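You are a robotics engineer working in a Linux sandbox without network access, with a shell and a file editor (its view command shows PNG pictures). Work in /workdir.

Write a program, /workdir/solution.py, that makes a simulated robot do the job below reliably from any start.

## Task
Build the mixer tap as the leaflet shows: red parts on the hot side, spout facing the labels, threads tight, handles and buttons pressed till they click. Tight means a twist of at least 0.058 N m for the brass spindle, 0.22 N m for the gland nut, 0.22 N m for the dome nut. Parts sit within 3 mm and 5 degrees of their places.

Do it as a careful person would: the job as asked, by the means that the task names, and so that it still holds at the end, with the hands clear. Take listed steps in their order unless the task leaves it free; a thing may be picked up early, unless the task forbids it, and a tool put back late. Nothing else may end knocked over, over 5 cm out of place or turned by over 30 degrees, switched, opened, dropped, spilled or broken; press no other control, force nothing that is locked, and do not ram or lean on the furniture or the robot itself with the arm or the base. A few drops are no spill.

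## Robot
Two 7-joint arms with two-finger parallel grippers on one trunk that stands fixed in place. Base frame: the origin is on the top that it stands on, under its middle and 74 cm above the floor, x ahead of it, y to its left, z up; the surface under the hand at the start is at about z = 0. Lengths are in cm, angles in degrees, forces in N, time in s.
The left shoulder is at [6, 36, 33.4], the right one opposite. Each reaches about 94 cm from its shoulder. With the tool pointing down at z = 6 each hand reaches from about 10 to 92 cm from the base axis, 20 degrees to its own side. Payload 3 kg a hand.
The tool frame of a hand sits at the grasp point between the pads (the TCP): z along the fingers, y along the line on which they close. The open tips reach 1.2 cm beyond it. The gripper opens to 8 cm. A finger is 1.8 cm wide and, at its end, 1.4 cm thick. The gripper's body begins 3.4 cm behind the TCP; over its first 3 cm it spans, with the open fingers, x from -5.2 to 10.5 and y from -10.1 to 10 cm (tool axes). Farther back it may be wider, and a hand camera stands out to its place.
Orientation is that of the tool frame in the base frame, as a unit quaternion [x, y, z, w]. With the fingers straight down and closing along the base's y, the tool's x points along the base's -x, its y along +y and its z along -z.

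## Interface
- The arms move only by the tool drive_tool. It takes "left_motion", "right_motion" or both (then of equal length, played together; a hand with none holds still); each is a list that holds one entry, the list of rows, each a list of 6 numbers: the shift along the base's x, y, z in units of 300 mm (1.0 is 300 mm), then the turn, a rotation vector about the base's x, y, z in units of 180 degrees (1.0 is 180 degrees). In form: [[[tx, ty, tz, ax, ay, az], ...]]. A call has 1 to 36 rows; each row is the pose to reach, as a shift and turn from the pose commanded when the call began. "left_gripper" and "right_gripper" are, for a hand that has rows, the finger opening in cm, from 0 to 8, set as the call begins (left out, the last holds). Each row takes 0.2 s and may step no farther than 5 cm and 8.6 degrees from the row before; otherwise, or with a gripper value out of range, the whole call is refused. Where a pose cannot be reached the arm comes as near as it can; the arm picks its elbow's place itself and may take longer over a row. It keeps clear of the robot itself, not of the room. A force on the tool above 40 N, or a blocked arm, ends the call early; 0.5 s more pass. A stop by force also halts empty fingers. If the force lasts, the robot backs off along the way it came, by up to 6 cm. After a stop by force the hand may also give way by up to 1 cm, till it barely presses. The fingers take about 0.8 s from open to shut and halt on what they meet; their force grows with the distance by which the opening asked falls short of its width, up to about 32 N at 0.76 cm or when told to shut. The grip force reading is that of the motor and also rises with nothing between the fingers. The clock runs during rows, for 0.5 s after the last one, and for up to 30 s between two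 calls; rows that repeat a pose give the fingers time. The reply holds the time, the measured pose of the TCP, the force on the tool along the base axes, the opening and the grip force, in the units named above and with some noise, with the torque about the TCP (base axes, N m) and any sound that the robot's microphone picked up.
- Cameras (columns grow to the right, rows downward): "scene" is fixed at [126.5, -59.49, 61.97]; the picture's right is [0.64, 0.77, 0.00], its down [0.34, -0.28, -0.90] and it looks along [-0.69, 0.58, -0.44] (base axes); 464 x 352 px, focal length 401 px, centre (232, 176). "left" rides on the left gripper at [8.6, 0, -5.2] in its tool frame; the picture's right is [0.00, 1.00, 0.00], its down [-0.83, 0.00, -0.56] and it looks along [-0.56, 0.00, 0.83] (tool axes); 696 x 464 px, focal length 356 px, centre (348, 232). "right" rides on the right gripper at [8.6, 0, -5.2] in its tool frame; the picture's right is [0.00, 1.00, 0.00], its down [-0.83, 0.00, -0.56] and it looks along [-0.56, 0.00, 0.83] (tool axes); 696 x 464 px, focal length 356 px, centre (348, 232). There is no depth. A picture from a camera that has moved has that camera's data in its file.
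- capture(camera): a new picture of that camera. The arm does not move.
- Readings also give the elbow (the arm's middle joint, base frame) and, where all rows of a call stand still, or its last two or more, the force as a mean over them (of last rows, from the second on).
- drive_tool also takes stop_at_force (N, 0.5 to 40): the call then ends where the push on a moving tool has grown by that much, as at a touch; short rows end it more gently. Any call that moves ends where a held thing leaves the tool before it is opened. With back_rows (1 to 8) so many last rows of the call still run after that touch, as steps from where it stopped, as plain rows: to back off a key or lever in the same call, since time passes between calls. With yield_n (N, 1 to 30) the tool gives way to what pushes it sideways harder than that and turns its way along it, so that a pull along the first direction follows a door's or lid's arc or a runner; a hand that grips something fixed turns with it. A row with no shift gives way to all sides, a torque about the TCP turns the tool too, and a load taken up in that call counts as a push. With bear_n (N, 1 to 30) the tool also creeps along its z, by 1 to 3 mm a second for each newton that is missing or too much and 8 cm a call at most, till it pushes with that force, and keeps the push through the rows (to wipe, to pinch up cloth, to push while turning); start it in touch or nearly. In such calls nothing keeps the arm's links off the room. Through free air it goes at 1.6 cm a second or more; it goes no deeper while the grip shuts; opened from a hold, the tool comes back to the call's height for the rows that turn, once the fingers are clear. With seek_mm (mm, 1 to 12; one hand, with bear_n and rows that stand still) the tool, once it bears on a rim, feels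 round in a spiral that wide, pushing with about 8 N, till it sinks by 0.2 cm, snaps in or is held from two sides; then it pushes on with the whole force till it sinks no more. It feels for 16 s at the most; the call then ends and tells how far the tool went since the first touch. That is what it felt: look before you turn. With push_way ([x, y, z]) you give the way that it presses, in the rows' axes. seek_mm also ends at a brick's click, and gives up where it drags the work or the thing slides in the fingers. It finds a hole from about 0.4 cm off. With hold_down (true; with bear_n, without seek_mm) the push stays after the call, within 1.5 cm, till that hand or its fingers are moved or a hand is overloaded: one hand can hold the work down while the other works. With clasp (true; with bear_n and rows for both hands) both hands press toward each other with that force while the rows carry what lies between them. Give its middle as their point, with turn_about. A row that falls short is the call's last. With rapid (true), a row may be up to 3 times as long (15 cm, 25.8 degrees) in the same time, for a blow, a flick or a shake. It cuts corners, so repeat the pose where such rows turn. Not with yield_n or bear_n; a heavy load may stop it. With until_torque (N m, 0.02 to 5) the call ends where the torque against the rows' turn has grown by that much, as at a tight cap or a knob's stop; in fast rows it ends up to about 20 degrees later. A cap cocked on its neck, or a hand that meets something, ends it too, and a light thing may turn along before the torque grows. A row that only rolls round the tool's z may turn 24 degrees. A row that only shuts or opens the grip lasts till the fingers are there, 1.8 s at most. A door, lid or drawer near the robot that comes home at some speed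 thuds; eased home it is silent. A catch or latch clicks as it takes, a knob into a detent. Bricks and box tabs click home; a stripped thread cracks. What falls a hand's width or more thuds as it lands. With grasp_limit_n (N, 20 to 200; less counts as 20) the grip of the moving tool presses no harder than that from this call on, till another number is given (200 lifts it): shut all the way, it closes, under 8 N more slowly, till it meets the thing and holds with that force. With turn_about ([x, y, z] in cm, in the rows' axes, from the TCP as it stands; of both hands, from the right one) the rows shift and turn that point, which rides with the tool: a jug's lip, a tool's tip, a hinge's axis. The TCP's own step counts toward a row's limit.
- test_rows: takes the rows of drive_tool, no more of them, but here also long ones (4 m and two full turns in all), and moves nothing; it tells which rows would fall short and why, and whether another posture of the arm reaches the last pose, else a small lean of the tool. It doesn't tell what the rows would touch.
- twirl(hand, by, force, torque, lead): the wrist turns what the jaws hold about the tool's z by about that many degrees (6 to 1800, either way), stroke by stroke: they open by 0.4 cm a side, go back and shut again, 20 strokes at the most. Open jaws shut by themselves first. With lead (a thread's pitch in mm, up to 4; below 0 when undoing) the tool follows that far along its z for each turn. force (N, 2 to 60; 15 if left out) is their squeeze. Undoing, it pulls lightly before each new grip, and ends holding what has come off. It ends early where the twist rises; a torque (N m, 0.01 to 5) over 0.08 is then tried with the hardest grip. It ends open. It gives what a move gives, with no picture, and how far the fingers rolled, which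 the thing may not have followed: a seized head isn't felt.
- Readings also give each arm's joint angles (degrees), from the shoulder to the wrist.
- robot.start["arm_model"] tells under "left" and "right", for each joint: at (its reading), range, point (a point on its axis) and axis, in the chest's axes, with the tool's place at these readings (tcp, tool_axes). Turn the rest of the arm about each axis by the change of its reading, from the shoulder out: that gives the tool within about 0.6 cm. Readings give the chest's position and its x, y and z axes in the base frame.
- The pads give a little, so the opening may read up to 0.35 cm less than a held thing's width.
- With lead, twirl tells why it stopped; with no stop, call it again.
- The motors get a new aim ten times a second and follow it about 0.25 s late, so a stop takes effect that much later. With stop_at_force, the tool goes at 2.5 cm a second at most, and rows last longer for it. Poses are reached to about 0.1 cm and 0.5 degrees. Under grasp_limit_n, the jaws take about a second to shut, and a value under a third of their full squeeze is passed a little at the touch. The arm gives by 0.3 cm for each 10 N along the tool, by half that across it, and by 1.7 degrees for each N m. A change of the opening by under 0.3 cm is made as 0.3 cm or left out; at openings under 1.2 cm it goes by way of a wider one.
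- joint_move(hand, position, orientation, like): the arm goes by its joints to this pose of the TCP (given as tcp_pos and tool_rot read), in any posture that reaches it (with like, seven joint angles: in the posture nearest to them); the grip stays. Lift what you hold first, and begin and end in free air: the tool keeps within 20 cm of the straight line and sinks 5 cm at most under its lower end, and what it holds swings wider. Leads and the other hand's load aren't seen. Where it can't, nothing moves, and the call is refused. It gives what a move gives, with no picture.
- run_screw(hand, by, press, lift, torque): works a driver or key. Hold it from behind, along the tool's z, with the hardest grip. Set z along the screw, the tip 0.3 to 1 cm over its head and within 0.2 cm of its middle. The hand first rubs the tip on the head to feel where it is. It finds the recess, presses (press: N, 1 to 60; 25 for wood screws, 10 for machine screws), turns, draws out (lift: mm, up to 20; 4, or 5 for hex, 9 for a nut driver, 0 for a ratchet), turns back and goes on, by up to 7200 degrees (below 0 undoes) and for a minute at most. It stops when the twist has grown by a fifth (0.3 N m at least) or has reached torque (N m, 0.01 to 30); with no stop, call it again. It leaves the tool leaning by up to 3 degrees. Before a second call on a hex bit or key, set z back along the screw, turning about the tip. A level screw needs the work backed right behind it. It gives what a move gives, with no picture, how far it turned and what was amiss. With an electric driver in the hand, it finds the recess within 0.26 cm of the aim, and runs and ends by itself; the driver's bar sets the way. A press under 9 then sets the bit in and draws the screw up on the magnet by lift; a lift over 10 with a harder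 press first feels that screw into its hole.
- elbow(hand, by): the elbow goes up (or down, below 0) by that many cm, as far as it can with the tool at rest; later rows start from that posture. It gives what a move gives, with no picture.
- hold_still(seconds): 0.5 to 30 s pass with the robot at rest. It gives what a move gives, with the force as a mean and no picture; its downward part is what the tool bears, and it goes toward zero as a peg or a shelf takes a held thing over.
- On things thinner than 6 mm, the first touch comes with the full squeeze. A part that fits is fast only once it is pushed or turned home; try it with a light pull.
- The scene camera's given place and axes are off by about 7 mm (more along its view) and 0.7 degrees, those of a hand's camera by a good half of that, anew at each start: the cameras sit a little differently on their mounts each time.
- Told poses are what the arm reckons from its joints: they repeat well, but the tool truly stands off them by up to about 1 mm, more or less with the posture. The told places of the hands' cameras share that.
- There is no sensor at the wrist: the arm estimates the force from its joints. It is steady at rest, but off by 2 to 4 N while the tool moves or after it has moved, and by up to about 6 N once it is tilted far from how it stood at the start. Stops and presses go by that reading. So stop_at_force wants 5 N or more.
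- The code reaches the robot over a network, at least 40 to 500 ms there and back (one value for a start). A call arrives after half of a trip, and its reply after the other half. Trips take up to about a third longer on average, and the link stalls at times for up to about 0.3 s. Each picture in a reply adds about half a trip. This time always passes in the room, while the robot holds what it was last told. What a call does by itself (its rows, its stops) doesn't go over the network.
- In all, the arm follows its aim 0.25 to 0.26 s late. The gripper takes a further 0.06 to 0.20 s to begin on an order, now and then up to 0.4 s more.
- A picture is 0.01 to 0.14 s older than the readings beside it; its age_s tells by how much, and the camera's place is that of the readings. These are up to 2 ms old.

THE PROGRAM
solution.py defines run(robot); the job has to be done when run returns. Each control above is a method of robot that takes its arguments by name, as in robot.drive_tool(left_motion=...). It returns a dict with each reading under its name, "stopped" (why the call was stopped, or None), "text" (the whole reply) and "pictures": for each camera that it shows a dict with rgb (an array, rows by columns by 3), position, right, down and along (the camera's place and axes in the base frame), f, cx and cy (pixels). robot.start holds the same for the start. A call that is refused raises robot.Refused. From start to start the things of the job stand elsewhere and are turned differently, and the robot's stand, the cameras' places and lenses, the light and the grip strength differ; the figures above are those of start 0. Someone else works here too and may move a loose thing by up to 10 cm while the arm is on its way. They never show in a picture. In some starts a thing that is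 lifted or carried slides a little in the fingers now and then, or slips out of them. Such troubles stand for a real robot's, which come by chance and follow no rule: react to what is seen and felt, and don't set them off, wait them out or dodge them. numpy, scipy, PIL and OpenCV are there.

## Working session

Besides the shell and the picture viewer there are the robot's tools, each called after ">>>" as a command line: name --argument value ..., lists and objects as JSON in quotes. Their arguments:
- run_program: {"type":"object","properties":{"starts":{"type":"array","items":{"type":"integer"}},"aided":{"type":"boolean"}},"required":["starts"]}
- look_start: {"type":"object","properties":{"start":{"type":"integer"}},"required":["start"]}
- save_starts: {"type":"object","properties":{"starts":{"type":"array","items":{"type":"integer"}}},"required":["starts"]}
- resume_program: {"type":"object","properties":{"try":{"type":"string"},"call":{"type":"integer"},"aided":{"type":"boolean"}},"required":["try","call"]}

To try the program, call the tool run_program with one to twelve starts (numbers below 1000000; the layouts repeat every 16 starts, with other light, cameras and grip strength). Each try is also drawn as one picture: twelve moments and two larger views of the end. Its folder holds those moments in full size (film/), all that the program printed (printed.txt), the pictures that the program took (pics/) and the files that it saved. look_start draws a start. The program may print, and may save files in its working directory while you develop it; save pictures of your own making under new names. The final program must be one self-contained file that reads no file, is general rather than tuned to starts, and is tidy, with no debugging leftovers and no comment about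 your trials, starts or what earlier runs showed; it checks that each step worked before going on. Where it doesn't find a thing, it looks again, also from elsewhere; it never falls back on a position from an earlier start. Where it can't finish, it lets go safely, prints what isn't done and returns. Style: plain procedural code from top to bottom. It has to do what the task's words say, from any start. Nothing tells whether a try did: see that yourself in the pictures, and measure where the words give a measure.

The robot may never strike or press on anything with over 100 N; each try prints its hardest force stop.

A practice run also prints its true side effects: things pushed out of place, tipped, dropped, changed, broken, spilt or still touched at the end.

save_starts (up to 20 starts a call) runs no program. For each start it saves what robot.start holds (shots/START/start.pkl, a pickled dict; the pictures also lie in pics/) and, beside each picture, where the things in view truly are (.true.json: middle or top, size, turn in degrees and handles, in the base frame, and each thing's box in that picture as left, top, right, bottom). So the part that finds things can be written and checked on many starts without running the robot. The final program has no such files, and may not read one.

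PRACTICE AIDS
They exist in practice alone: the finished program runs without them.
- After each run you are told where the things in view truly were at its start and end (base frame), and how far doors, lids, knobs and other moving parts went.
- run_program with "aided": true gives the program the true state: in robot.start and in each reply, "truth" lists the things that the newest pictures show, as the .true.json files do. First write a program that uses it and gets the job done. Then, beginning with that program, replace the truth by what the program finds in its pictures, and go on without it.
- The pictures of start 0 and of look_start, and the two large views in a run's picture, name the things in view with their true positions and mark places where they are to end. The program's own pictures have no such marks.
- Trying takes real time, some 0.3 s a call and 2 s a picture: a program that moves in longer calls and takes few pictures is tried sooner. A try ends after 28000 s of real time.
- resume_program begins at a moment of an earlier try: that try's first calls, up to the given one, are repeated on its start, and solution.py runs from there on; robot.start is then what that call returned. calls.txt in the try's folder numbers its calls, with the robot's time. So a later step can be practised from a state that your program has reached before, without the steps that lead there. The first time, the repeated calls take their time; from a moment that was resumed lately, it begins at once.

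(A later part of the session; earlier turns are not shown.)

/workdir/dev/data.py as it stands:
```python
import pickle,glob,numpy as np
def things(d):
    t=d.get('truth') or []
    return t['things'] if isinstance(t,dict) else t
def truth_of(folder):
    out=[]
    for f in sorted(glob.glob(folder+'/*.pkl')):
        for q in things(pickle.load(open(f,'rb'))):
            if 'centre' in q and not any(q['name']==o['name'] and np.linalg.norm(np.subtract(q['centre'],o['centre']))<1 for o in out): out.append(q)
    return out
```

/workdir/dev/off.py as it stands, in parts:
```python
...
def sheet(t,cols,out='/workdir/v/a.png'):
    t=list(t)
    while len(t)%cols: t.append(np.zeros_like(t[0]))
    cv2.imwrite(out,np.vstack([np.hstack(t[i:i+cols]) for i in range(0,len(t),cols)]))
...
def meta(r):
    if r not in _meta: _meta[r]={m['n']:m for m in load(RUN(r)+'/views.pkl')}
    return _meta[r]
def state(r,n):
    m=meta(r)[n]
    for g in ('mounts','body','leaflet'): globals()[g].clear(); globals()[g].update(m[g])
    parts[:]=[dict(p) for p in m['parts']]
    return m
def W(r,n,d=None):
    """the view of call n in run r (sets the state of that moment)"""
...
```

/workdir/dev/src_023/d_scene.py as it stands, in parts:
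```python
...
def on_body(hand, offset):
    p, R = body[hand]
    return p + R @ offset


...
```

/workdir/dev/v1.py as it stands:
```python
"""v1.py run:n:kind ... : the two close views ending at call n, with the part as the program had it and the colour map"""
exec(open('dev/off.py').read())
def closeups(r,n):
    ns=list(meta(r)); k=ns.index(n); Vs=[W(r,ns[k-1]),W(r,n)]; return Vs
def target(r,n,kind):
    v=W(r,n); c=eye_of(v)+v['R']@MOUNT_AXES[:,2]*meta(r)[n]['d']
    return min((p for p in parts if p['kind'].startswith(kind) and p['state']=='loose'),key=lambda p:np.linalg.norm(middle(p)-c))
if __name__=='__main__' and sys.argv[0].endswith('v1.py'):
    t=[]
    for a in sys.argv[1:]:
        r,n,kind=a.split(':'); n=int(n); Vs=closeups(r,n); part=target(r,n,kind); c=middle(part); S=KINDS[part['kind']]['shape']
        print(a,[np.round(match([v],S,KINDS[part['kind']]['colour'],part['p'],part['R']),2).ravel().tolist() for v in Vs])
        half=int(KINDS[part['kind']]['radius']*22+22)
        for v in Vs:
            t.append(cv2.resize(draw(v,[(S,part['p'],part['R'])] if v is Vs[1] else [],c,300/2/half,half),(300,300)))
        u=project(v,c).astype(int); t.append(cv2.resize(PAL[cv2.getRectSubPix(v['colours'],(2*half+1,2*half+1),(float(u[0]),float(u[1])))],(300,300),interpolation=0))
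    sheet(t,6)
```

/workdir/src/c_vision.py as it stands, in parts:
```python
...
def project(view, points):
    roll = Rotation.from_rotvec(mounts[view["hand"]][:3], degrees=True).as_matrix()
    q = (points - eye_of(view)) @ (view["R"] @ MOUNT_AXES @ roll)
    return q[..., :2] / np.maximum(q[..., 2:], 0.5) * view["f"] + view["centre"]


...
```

```bash
cd /workdir; cat src/g_handle.py src/h_steps.py
```

```text
# ---------------------------------------------------------------- handling parts

def grasps(hand, part):
    """Ways to take the part, as (cost, p, R, width, what to do next): fit it, pass it on, or shift it elsewhere."""
    kind, spec = part["kind"], KINDS[part["kind"]]
    foot, axis, across = part["p"], part["R"][:, 2], 2 * spec["radius"]
    ground = RIM if part["state"] == "felt" and spec["width"] < 3 else height_at(fixture_map(), middle(part))
    tilt, ways = angle(axis, UP), []
    yaws = [(abs(yaw) / 120, yaw) for yaw in range(-180, 180, 15)]
    if kind == "spout":
        yaws = [(cost, heading(part["R"][:, 0]) + off * SIDE[hand]) for cost, off in ((0, -90), (4, 90))]
    if tilt < 42:
        p = foot + axis * max(spec["grip"], ground + TIP + 0.05 - foot[2])
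        then = "fit" if tilt < 10 and part["state"] == "loose" else "shift"
        for cost, yaw in yaws:
            ways.append((cost, p, swing(UP, axis) @ down(yaw), spec["width"], then))
            ways.append((cost + 9, p + axis * 0.2, swing(UP, axis) @ down(yaw, 20), spec["width"], "shift"))
    elif tilt > 138:
        p = foot + axis * min(0.3, max(spec["height"] - 1.75, -0.5))
        ways = [(cost, p, swing(UP, -axis) @ down(yaw), across, "pass") for cost, yaw in yaws]
    else:
        slim = spec["height"] > 3 * spec["radius"]
        holds = [(share, spin) for share in (0.13, 0.05, 0.25, 0.45, 0.7, 0.85) for spin in (0, 180) if slim]
        holds += [(1, 0), (1, 180)] if kind == "spout" else [(0.5, spin) for spin in (0, 90, 180, 270)]
        for share, spin in holds:
            for lean in (-20, 0, 20):
                p, R = foot + axis * spec["height"] * share, down(heading(axis) + spin, lean)
                p[2] = max(p[2], ground + 0.1 + TIP * -R[2, 2] + 0.9 * abs(R[2, 0]))
                ready = slim and not spin and spec["height"] * share < spec["grip"] - 2.4
                cost = abs(share - 0.13) * 3 + abs(lean) / 15 + 9 * (not ready) if slim else lean / 15 + 6 * (not spin)
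                width = spec["height"] if spin % 180 else across
                ways.append((cost + 8 * bool(spin % 180), p, R, width, "pass" if ready else "shift"))
    return ways


def best_grasp(hand, part, *without):
    ways, chart = grasps(hand, part), obstacle_map(part, *without)
    costs = np.array([cost + strain(hand, p, R) + np.linalg.norm(p[:2] - SHOULDER * [1, SIDE[hand]]) / 10
                      for cost, p, R, _, _ in ways])
    for width in {way[3] for way in ways}:
        points, alike = hand_points(width + 1.1), [k for k, way in enumerate(ways) if way[3] == width]
        costs[alike] += np.maximum(*(crowding(chart, points, [(ways[k][1] - ways[k][2][:, 2] * back, ways[k][2])
                                                              for k in alike]) for back in (0, 3)))
    return (costs.min(), *ways[costs.argmin()][1:])


def hindrance(part):
    """The loose part that leaves the fingers no room beside this one, if there is such a one."""
    def cost(*without):
        return min(best_grasp(hand, part, *without)[0] for hand in SIDE)
    if cost() < 26:
        return None
    near = [other for other in parts if other is not part and other["state"] == "loose"
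            and "perch" not in KINDS[other["kind"]] and np.linalg.norm(bulk(other) - middle(part), axis=1).min() < 7]
    return min((other for other in near if cost(other) < cost() - 12), key=cost, default=None)


def advance(robot, hand, p, step=0.25, force=6):
    """Moves on to p till something firmly stops the hand; gives the distance left."""
    for _ in range(4):
        start = tcp(hand)
        if move(robot, hand, p, step=step, stop_at_force=force) or np.linalg.norm(tcp(hand) - start) < 0.12:
            break
    return np.linalg.norm(tcp(hand) - p)


def seize(robot, hand, part, foot, R):
    """Shuts the jaws on the part at this pose and notes how it sits in the hand; False if they find nothing."""
    spec, opening = KINDS[part["kind"]], gap(hand)
    shut = spec.get("shut", 0)
    width = jaws(robot, hand, shut, spec["squeeze"])
    if not shut + 0.2 < width < opening - 0.3:
        return False
    p, R = (foot - tcp(hand)) @ tool(hand), tool(hand).T @ R
    centre = (p + R[:, 2] * spec["height"] / 2) * [1, 0, 1]
    if abs(R[1, 2]) < 0.7:
        R = swing(R[:, 2], R[:, 2] * [1, 0, 1]) @ R
    part.update(state=hand, width=shut or width, p=centre - R[:, 2] * spec["height"] / 2, R=R)
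    return True


def let_go(robot, hand):
    """Opens the jaws a little; the part stays where it is."""
    part = held(hand)
    if part:
        part.update(state="loose", p=tcp(hand) + tool(hand) @ part["p"], R=tool(hand) @ part["R"])
    jaws(robot, hand, gap(hand) + 1.2)


def check_grip(hand):
    part = held(hand)
    if part and abs(gap(hand) - part["width"]) > min(0.45, part["width"] / 2):
        raise Trouble("the %s slipped in the fingers" % part["kind"])


def pick(robot, hand, part):
    """Takes the part up; tells what to do with it next."""
    _, p, R, width, then = best_grasp(hand, part)
    spec, foot, axis = KINDS[part["kind"]], part["p"], part["R"][:, 2]
    lift = foot[2] - height_at(fixture_map(), foot)
    to_ground = 0.3 * (spec["height"] < 1 and lift < 0.4)
    travel(robot, hand, p - R[:, 2] * 3, R, width + 1.1)
    if advance(robot, hand, p + R[:, 2] * to_ground, step=0.4) > 0.7 + to_ground:
        bumps.extend(tcp(hand) + R @ [0, side * (gap(hand) / 2 + 0.7), TIP] for side in (1, -1))
        raise Trouble("the fingers met something beside the %s" % part["kind"])
    if now["stopped"]:
        shift(robot, hand, -R[:, 2] * 0.08)
    if not seize(robot, hand, part, foot, part["R"]):
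        part["state"] = "loose"
        raise Trouble("the jaws missed the %s" % part["kind"])
    if then == "fit" and abs(gap(hand) - width) > 0.35:
        raise Trouble("the %s sits badly in the jaws" % part["kind"])
    if advance(robot, hand, aim[hand][0] + (axis if then == "fit" else UP) * 2.4, step=0.4, force=15) > 0.6:
        let_go(robot, hand)
        raise Trouble("the %s did not come free" % part["kind"])
    if axis[2] > 0.9 and abs(lift - spec.get("perch", np.inf)) < 0.4:
        stands.append(foot + UP * 1.2)
    check_grip(hand)
    return then


def set_down(robot, hand):
    """Puts the held part on a free place of the mat: upright if the hand can lean that far, else as it may rest."""
    part = held(hand)
    tilts = {lean: angle(down(0, lean) @ part["R"][:, 2], UP) for lean in range(-20, 51, 5)}
    lean = min(tilts, key=tilts.get)
    if tilts[lean] > 35:
        lean = min(tilts, key=lambda lean: min(abs(tilts[lean] - 95), 180 - tilts[lean]) + abs(lean) / 2)
    place, R = free_place(hand, lean)
    travel(robot, hand, place + UP * 2, R)
    advance(robot, hand, place - UP * 0.3)
    let_go(robot, hand)
    shift(robot, hand, UP * 4)
    if tilts[lean] <= 35:
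        part["R"] = swing(part["R"][:, 2], UP) @ part["R"]
    part["p"][2] = MAT + depth_below(part["kind"], part["R"])


def hand_over(robot, giver):
    """Passes a part that is held by its side or foot to the other hand, which takes it by its top."""
    part, taker, side = held(giver), OTHER[giver], SIDE[giver]
    spec = KINDS[part["kind"]]
    by_foot = part["R"][2, 2] > 0.7
    G = down(-90 * side, -90 if by_foot else -45)
    G = swing(G @ part["R"][:, 2], [0, -side, 0 if by_foot else 1]) @ G
    T = down(90 * side, -90) @ turn(UP, -90 * side) if by_foot else down(90 * side, -45)
    travel(robot, giver, np.array([57.0, 3 * side, 33 if by_foot else 27]), G)
    check_grip(giver)
    foot, R = tcp(giver) + tool(giver) @ part["p"], tool(giver) @ part["R"]
    p, T = foot + R[:, 2] * spec["grip"], swing(T[:, 2], -R[:, 2]) @ T
    travel(robot, taker, p + R[:, 2] * 12, T, spec["width"] + 1.6)
    move(robot, taker, p + R[:, 2] * 3)
    taken = advance(robot, taker, p, step=0.4, force=8) < 0.4 and seize(robot, taker, part, foot, R)
    loser = giver if taken else taker
    jaws(robot, loser, 2 * spec["radius"] + 1.5)
    shift(robot, loser, -aim[loser][1][:, 2] * 10, step=2.5)
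    park(robot, loser)
    if not taken:
        raise Trouble("the other hand missed the %s" % part["kind"])
    check_grip(taker)
    return taker


def take(robot, part):
    """Takes the part up with the handier hand, after a close look; gives that hand and what to do next."""
    choices = {hand: best_grasp(hand, part) for hand in SIDE}
    hand = min(SIDE, key=lambda hand: choices[hand][0])
    park(robot, OTHER[hand])
    if part["state"] == "loose" and not locate(robot, hand, part, heading(-choices[hand][2][:, 0])):
        forget(part)
        search(robot, part["kind"], pieces_of(part))
        return hand, "look"
    if best_grasp(OTHER[hand], part)[0] < best_grasp(hand, part)[0] - 8:
        return hand, "look"
    return hand, pick(robot, hand, part)


def fetch(robot, kind, site):
    """Gets a part of this kind into a hand, held by its top; gives that hand."""
    place = on_body("right", SITES[site])
    for _ in range(7):
        if not loose(kind):
            search(robot, kind)
        part = min(loose(kind), key=lambda part: np.linalg.norm(part["p"] - place))
        neighbour = hindrance(part)
        hand, then = take(robot, neighbour or part)
        if then in ("fit", "pass") and not neighbour:
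            return hand if then == "fit" else hand_over(robot, hand)
        if held(hand):
            set_down(robot, hand)
    raise Trouble("no %s could be taken up" % kind)


def free_hands(robot):
    """After a mishap: puts down what a hand still holds, and lifts both hands clear."""
    for hand in SIDE:
        resync(hand)
        part = held(hand)
        if part and gap(hand) > 0.1:
            part["width"] = gap(hand)
            park(robot, OTHER[hand])
            set_down(robot, hand)
        elif part:
            forget(part)
        elif aim[hand][0][2] < 18:
            let_go(robot, hand)
            shift(robot, hand, -aim[hand][1][:, 2] * 4, step=1)


# ---------------------------------------------------------------- fitting parts

def foot_height(hand):
    return (tcp(hand) + tool(hand) @ held(hand)["p"] - body[hand][0])[2]


def stack_height(site):
    return height_at(widened(obstacle_map(), 0.5), on_body("right", SITES[site]))


def over_site(hand, site, height):
    """The tool's pose that holds its part upright over the site, with its foot at this height."""
    part = held(hand)
    front = heading(body[hand][1][:, 0])
    R = down(front - 45 * SIDE[hand] * (part["kind"] == "seal"))
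    R = swing(R @ part["R"][:, 2], UP) @ R
    place = on_body(hand, SITES[site] + UP * height)
    if part["kind"] == "spout":
        R = turn(UP, front - heading(R @ part["R"][:, 0])) @ R
        R = min((turn(UP, off) @ R for off in (0, 15, -15, 30, -30, 45, -45)), key=lambda R: strain(hand, place, R))
    return place - R @ part["p"], R


def insert(robot, hand, site):
    """Lowers the held part into or onto its site, feeling for the way in where it catches."""
    part = held(hand)
    spec = KINDS[part["kind"]]
    hover = stack_height(site) + 1.2
    for _ in range(3):
        travel(robot, hand, *over_site(hand, site, hover))
        check_grip(hand)
        move(robot, hand, *over_site(hand, site, hover - 0.4))
        p = over_site(hand, site, spec["seat"] - 0.3)[0]
        if spec["width"] < 3.4:
            p[2] = max(p[2], RIM + TIP + 0.3)
        advance(robot, hand, p)
        if foot_height(hand) > spec["entered"]:
            play(robot, {hand: [aim[hand]] * 3}, bear_n=9, seek_mm=3)
            resync(hand)
        check_grip(hand)
        if foot_height(hand) < spec["entered"]:
            return
    raise Trouble("the %s does not go in" % part["kind"])


def press(robot, hand, way, force):
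    """Pushes straight down, slowly, till the push has grown to this force."""
    goal = aim[hand][0] - UP * (way + 0.035 * force)
    poses = route(hand, [(goal, None)], max(0.1, (way + 0.035 * force) / 19.5))
    if play(robot, {hand: poses}, stop_at_force=force):
        shift(robot, hand, UP * max(0, tcp(hand)[2] - goal[2]))


def feel_top(robot, hand, part, site, least=-0.25):
    """Lets go of the part at the site and lays the fingertips on it; gives how far it stands above its seat."""
    if held(hand):
        let_go(robot, hand)
    spec = KINDS[part["kind"]]
    place, R = on_body(hand, SITES[site] + UP * TIP), down(heading(-aim[hand][1][:, 0]))
    top = spec["seat"] + spec["height"]
    above = place + UP * max(top + 2, stack_height(site) + 1)
    shift(robot, hand, UP * max(0, above[2] - aim[hand][0][2]), step=2.5)
    move(robot, hand, above, R, spec["probe"], grasp_limit_n=200)
    jaws(robot, hand, spec["probe"])
    advance(robot, hand, place + UP * (top - 0.1 if part["kind"] == "seal" else top - 0.5), step=0.4)
    excess = tcp(hand)[2] - place[2] - top
    if excess < least:
        forget(part)
        raise Trouble("the %s is not at its site" % part["kind"])
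    part.update(state="felt", p=on_body("right", SITES[site] + UP * (spec["seat"] + excess)),
                R=turn(UP, heading(part["R"][:, 0])))
    return excess


def twirl(robot, hand, **how):
    """Turns the part; True if that ended at the torque asked for."""
    note(robot.twirl(hand=hand, force=30, **how))
    resync(hand)
    return "rose to the torque" in now["text"]


def straddle(robot, hand, part, site, excess):
    """Brings the open jaws squarely round the part that stands at the site."""
    spec = KINDS[part["kind"]]
    if held(hand):
        let_go(robot, hand)
    else:
        shift(robot, hand, UP * 0.3)
    jaws(robot, hand, spec["width"] + 1.2)
    p = on_body(hand, SITES[site] + UP * (spec["seat"] + spec["grip"] + excess))
    move(robot, hand, p, down(heading(-aim[hand][1][:, 0])), step=0.5, stop_at_force=10)


def screw_home(robot, hand, part, site):
    """Runs the entered part down its thread and tightens it; True if it then is tight on its seat."""
    spec = KINDS[part["kind"]]
    lead, turns, snug, tight = spec["thread"]
    excess = foot_height(hand) - spec["seat"] if held(hand) else feel_top(robot, hand, part, site)
    off_centre = np.linalg.norm((tcp(hand) - on_body(hand, SITES[site]))[:2])
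    square = angle(aim[hand][1][:, 2], -UP) < 2.5 and off_centre < 0.12
    for _ in range(4):
        if not (held(hand) and square):
            straddle(robot, hand, part, site, excess)
        lowest = aim[hand][0][2] - excess - 0.25
        firm = False
        for _ in range(int(turns) + 3):
            firm = twirl(robot, hand, by=400, torque=snug, lead=lead)
            if firm or aim[hand][0][2] < lowest or "nothing" in now["text"]:
                break
        if "nothing" not in now["text"]:
            firm = twirl(robot, hand, by=60, torque=tight) or firm or twirl(robot, hand, by=60, torque=0.88 * snug)
        before, excess = excess, feel_top(robot, hand, part, site)
        if firm and excess < 0.2:
            return True
        if excess > max(before, lead * turns / 10) - 0.15:
            return False
    return False


def click_home(robot, hand, part, site):
    """Presses the entered part till it clicks; True if it then is on its seat."""
    spec = KINDS[part["kind"]]
    if held(hand):
        press(robot, hand, foot_height(hand) - spec["seat"], 30)
    excess = feel_top(robot, hand, part, site)
    for _ in range(2):
        if not heard and excess < spec["entered"] - spec["seat"]:
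            press(robot, hand, excess, 33)
            excess = feel_top(robot, hand, part, site)
    return excess < (0.25 if heard else 0.1)


def slide_home(robot, hand, part, site):
    """Twists the seal over the post's shoulder and pushes it down; True if it reached the post's foot."""
    spec = KINDS["seal"]
    excess = feel_top(robot, hand, part, site, least=0.3)
    if excess > spec["entered"] - spec["seat"]:
        return False
    seated = on_body(hand, SITES[site] + UP * (spec["seat"] + spec["height"] + TIP))
    yaws = heading(body[hand][1][:, 0]) - SIDE[hand] * np.linspace(45, 135, 16)
    for _ in range(6):
        if excess > 3:
            play(robot, {hand: [(aim[hand][0], down(yaw)) for yaw in yaws]}, bear_n=9)
            resync(hand)
            yaws = yaws[::-1]
        excess = tcp(hand)[2] - seated[2] + 0.4
        move(robot, hand, seated + UP * excess, down(yaws[0]))
        press(robot, hand, excess, 28)
        excess = tcp(hand)[2] - seated[2]
        part["p"][2] = spec["seat"] + excess
        if excess < 0.25:
            break
    return excess < 0.4


def fit_part(robot, kind, site):
    hand = fetch(robot, kind, site)
    part, spec = held(hand), KINDS[kind]
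    heard.clear()
    try:
        insert(robot, hand, site)
    except Trouble:
        # What slips out right over its site may have fallen into place.
        if gap(hand) > 0.1 or np.linalg.norm((tcp(hand) - on_body(hand, SITES[site]))[:2]) > 1:
            raise
        if feel_top(robot, hand, part, site, least=-0.1) > spec["entered"] - spec["seat"]:
            raise
    if "thread" in spec:
        done = screw_home(robot, hand, part, site)
    elif kind == "handle" or "button" in kind:
        done = click_home(robot, hand, part, site)
    elif kind == "seal":
        done = slide_home(robot, hand, part, site)
    else:
        if kind == "spout" and held(hand):
            press(robot, hand, foot_height(hand) - spec["seat"], 15)
        done = feel_top(robot, hand, part, site) < 0.2
    shift(robot, hand, UP * 2, step=1)
    if not done:
        raise Trouble("the %s is not on its seat" % kind)
    part["state"] = "fitted"
    bumps.clear()


def spout_heading(robot, hand):
    """Looks how far the spout is turned away from the labels, anticlockwise."""
    part = next(part for part in parts if part["kind"] == "spout")
    shape, front = KINDS["spout"]["shape"], heading(body[hand][1][:, 0])
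    p = on_body(hand, UP * KINDS["spout"]["seat"])
    views = close_views(robot, hand, part, front - 90 * SIDE[hand])
    R = max((turn(UP, front + off) for off in np.arange(-90, 90, 1.5)),
            key=lambda R: match(views, shape, None, p, R, np.zeros((1, 3)))[0][0])
    tube = heading(fit(views, shape, p, R, [0.03, 0.03, 0.03, 0.3, 1, 2], p)[1][:, 0])
    part["R"] = turn(UP, tube)
    return wrap(tube - front)


def nearer_hand(robot):
    """The hand that is nearer to the tap; the other one makes room."""
    hand = min(SIDE, key=lambda hand: abs(aim[hand][0][1] - body[hand][0][1]))
    park(robot, OTHER[hand])
    return hand


def aim_spout(robot, wanted=1.0):
    """Swivels the spout till it faces the labels, with an allowance for the nut dragging it clockwise."""
    hand = nearer_hand(robot)
    p, front = on_body(hand, UP * KINDS["spout"]["seat"]), heading(body[hand][1][:, 0])
    for tolerance in (0.8, 1, 1.3, 2, 3):
        off = spout_heading(robot, hand)
        if abs(off - wanted) < tolerance:
            return
        yaws = front + np.linspace(off, wanted, int(abs(off - wanted) / 2) + 4)
        arc = [(p + turn(UP, yaw) @ [8, 0, 3], down(yaw)) for yaw in yaws]
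        travel(robot, hand, arc[0][0] + UP * 3, arc[0][1], 3)
        advance(robot, hand, arc[0][0], step=0.4)
        jaws(robot, hand, 0, 20)
        play(robot, {hand: arc}, stop_at_force=12)
        let_go(robot, hand)
        shift(robot, hand, UP * 3, step=1)
    raise Trouble("the spout does not face the labels")


def check_spout(robot):
    """If tightening has dragged the spout round, slackens the nut, aims the spout anew and tightens again."""
    hand, nut = nearer_hand(robot), next(part for part in parts if part["kind"] == "dome nut")
    above = on_body(hand, UP * (POST + 5)), down(heading(body[hand][1][:, 0]))
    wanted = 1.0
    for tolerance in (2.4, 2.6, 4.5):
        if nut["state"] != "fitted":
            travel(robot, hand, *above)
            if not screw_home(robot, hand, nut, "post"):
                raise Trouble("the dome nut is not on its seat")
            nut["state"] = "fitted"
            shift(robot, hand, UP * 2, step=1)
        off = spout_heading(robot, hand)
        if abs(off) < tolerance:
            return
        travel(robot, hand, *above)
        straddle(robot, hand, nut, "post", 0)
        nut["state"] = "felt"
        twirl(robot, hand, by=-90)
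        jaws(robot, hand, KINDS["dome nut"]["width"] + 1.2)
        shift(robot, hand, UP * 3, step=1)
        wanted = np.clip(wanted - off, -2, 6)
        aim_spout(robot, wanted)
    raise Trouble("the spout does not face the labels")


def persist(robot, step, *args):
    """Does a step, and after a mishap tidies up and does it again."""
    for attempt in range(8):
        try:
            if attempt:
                free_hands(robot)
            return step(robot, *args)
        except (Trouble, robot.Refused) as trouble:
            last = trouble
            if "to be seen" in str(trouble):
                break
    raise Trouble(last)


def withdraw(robot):
    free_hands(robot)
    for hand in SIDE:
        park(robot, hand)


def run(robot):
    add_shapes()
    note(robot.start)
    todo = list(STEPS)
    try:
        get_bearings(robot)
        while todo:
            persist(robot, fit_part, *todo[0])
            if todo[0][0] in ("spout", "dome nut"):
                persist(robot, aim_spout if todo[0][0] == "spout" else check_spout)
            todo.pop(0)
    except (Trouble, robot.Refused) as trouble:
        print("Stopped: %s. Not done: %s." % (trouble, ", ".join("%s (%s)" % step for step in todo)))
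    try:
        if body:
            persist(robot, withdraw)
    except Trouble as trouble:
        print("The hands are not back in their places: %s." % trouble)
```

```bash
cd /workdir; ls runs | tail -30; cat dev/ed.py; cat dev/off.py; cat dev/t14.py; cat dev/v2.py; ls runs/* | head -0; df -h . | tail -1
```

```text
021_start5
021_start6
021_start7
022_start0
022_start3
022_start4
022_start7
023_start49
023_start50
023_start51
023_start52
023_start53
023_start54
023_start55
023_start56
023_start57
023_start58
023_start60
023_start61
024_start49
024_start50
024_start52
024_start53
024_start54
024_start55
025_start49
025_start50
025_start52
025_start53
025_start55
def sub(f,old,new,count=1):
    f='/workdir/src/'+f; s=open(f).read(); assert old in s,(f,old); open(f,'w').write(s.replace(old,new) if count==0 else s.replace(old,new,count))
def between(f,a,b,new):
    f='/workdir/src/'+f; s=open(f).read(); i=s.index(a); j=s.index(b,i) if b else len(s); open(f,'w').write(s[:i]+new+s[j:])
A,B,C,D,E,F,G,H='a_head.py b_motion.py c_vision.py d_scene.py e_clear.py f_look.py g_handle.py h_steps.py'.split()
"""offline access to the program"""
import sys,glob,pickle,time,os
sys.path.insert(0,'/workdir/dev')
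src=''.join(open(f).read() for f in sorted(glob.glob('/workdir/src/[a-z]_*.py')))
exec(compile(src,'prog','exec'))
np.set_printoptions(suppress=True,linewidth=200,precision=2)
from data import truth_of,things
add_shapes()
def load(f): return pickle.load(open(f,'rb'))
def begin(folder):
    s=load(folder+'/start.pkl'); note(s); parts.clear(); body.clear(); leaflet.clear()
    for h in SIDE:
        tints[h]=np.ones(3); mounts[h]=np.zeros(6)
def V(f,h,d):
    x=load(f); note(x['r']); return view_of(h,x['pic'],d)
def draw(v,items,centre=None,scale=3,half=60):
    cs=project(v,np.asarray(centre if centre is not None else items[0][1]+items[0][2][:,2])).round()
    M=np.array([[scale,0,-(cs[0]-half)*scale],[0,scale,-(cs[1]-half)*scale]],float)
    im=cv2.warpAffine((255*(np.minimum(v['rgb'],255)[:,:,::-1]*(.6+.4*v['free'][...,None])/255)**.8).astype(np.uint8),M,(int(2*half*scale),)*2,flags=cv2.INTER_CUBIC)
    for shape,p,R in items:
        for u in seen_contour(v,shape,p,R,2)[1]:
            u=M@[*u,1]; cv2.circle(im,(int(round(u[0]*4)),int(round(u[1]*4))),4,(255,0,255),-1,shift=2)
    return im
def sheet(t,cols,out='/workdir/v/a.png'):
    t=list(t)
    while len(t)%cols: t.append(np.zeros_like(t[0]))
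    cv2.imwrite(out,np.vstack([np.hstack(t[i:i+cols]) for i in range(0,len(t),cols)]))
PAL=np.array([(60,90,60),(0,0,255),(255,60,0),(0,200,255),(0,0,0),(230,230,230)],np.uint8)
NAME={'swivel spout':'spout','fluted handle':'handle','gland nut':'gland nut','spout seal':'seal','dome nut':'dome nut','brass spindle':'spindle','red jumper valve':'red valve','black jumper valve':'black valve','brass washer':'washer','cone packing':'packing','red index button':'red button','blue index button':'blue button'}
def tmid(part):
    return part['p']+part['R']@[6.4,0,1.6] if part['kind']=='spout' else middle(part)
def nearest_truth(T,part):
    d=[(np.linalg.norm(np.subtract(q['centre'],tmid(part))),q) for q in T if NAME.get(q['name'])==part['kind']]
    return min(d,key=lambda x:x[0]) if d else (99,None)
import json
from PIL import Image
def RUN(r): return '/workdir/runs/'+r.replace('_','_start')
_meta={}; _tints={}
def meta(r):
    if r not in _meta: _meta[r]={m['n']:m for m in load(RUN(r)+'/views.pkl')}
    return _meta[r]
def state(r,n):
    m=meta(r)[n]
    for g in ('mounts','body','leaflet'): globals()[g].clear(); globals()[g].update(m[g])
    parts[:]=[dict(p) for p in m['parts']]
    return m
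def W(r,n,d=None):
    """the view of call n in run r (sets the state of that moment)"""
    m=state(r,n); h=m['hand']; f=sorted(glob.glob(RUN(r)+'/pics/*.png'),key=lambda f:int(os.path.basename(f).split('_')[0]))[3+list(meta(r)).index(n)][:-4]
    pic=json.load(open(f+'.json')); pic['rgb']=np.array(Image.open(f+'.png').convert('RGB'))
    now[h+'_finger_gap']=m['gap']
    R=Rotation.from_matrix(np.c_[pic['right'],pic['down'],pic['along']]).as_matrix()@MOUNT_AXES.T
    now[h+'_tcp_pos']=m['tcp'] if 'tcp' in m else np.array(pic['position'])-R@MOUNT-m['bias'][h]
    now[h+'_tool_rot']=Rotation.from_matrix(R).as_quat()
    for k in SIDE: now.setdefault(k+'_joint angles',[0]*7)
    if r not in _tints:
        _tints[r]=dict(left=np.ones(3),right=np.ones(3)); first=SV(r,0)
        if 'NOWB' not in os.environ:
            for k in SIDE: balance([v for v in first if v['hand']==k])
        _tints[r]=dict(tints); return W(r,n,d)
    tints.update(_tints[r]); v=view_of(h,pic,d or m['d'])
    return v

def SV(r,first): 
    ns=[n for n in meta(r) if n>=first][:12]; return [W(r,n) for n in ns]
def alltruth(r,first):
    T={}
    for n in [n for n in meta(r) if n>=first][:12]:
        for q in meta(r)[n]['truth']:
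            if q['name'] in NAME: T[(q['name'],tuple(np.round(q['centre'])))]=q
    return list(T.values())
"""t14.py runs: the first sweeps of the later searches offline; draws wrong finds and missed parts"""
exec(open('dev/off.py').read())
tiles=[]
for a in sys.argv[1:]:
    r=a.split(':')[0]; M=meta(r); ns=[n for n in M if M[n]['d']==29][12::12]; done={}
    if ':' in a: ns=[int(x) for x in a.split(':')[1:]]
    for n in ns:
        state(r,n); want=tuple(k for k in KINDS if missing(k))
        done[want]=done.get(want,0)+1
        if done[want]>int(os.environ.get('N',1)) and ':' not in a: continue
        S=SV(r,n); T=alltruth(r,n); t0=time.time()
        parts[:] = [part for part in parts if part["state"] != "loose" or still_there(S, part)]
        old=list(parts); find_parts(S); new=[p for p in parts if not any(p is o for o in old)]
        print(r,n,'%.0fs'%(time.time()-t0),*['%s %.2f t%.0f%s |'%(p['kind'],p['score'],angle(p['R'][:,2],UP),' FALSE %s'%p['p'] if nearest_truth(T,p)[0]>1.5 else '') for p in new])
        for v in S: v['free'][3:-3,3:-3]=1
        for p in new:
            if nearest_truth(T,p)[0]>1.5: tiles+=[draw(v,[(KINDS[p['kind']]['shape'],p['p'],p['R'])],half=40) for v in showing(S,middle(p),2)]
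        for q in T:
            if not any(NAME[q['name']]==p['kind'] and np.linalg.norm(tmid(p)-q['centre'])<1.5 for p in parts):
                print('   MISSED',q['name'],q['centre'],q['tilt'],q['yaw'])
                tiles+=[draw(v,[],np.array(q['centre']),half=40) for v in showing(S,np.array(q['centre']),2)]
if tiles: sheet(tiles,6,'/workdir/v/%s.png'%os.environ.get('O','a'))
"""v2.py run:n ... : the two close views ending at call n, around the middle, and the colour map"""
exec(open('dev/v1.py').read().split("if __name__")[0])
t=[]
for a in sys.argv[1:]:
    r,n=a.split(':'); n=int(n); Vs=closeups(r,n); half=int(os.environ.get('H',70))
    for v in Vs: t.append(cv2.resize(np.uint8(255*(np.minimum(v['rgb'],255)[232-half:232+half,348-half:348+half,::-1]/255)**.8),(220,220),interpolation=cv2.INTER_AREA if half>110 else cv2.INTER_CUBIC))
    if 'C' in os.environ: t.append(cv2.resize(PAL[v['colours'][232-half:232+half,348-half:348+half]],(220,220),interpolation=0))
sheet(t,6)
/dev/vda        252G  5.3G   76G   7% /
```

```bash
cd /workdir; cat > dev/t16.py <<'E'
exec(open('dev/off.py').read())
r='023_53'; M=meta(r); ns=[n for n in M][12:19]
t=[]
for n in (ns[0],ns[3],ns[6],ns[1]):
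    v=W(r,n); state(r,list(M)[30])
    im=np.uint8(np.minimum(v['rgb'],255)[:,:,::-1]).copy()
    for z,col in ((5.7,(255,0,255)),(4.9,(0,255,255))):
        P=np.array([on_body('right',(x,y,z)) for x,y in ((-2.3,-12.3),(2.3,-12.3),(2.3,12.3),(-2.3,12.3))])
        cv2.polylines(im,[np.int32(project(v,P))],True,col,1)
    t.append(im)
sheet(t,2)
E
python dev/t16.py
```

```text
(no output)
```

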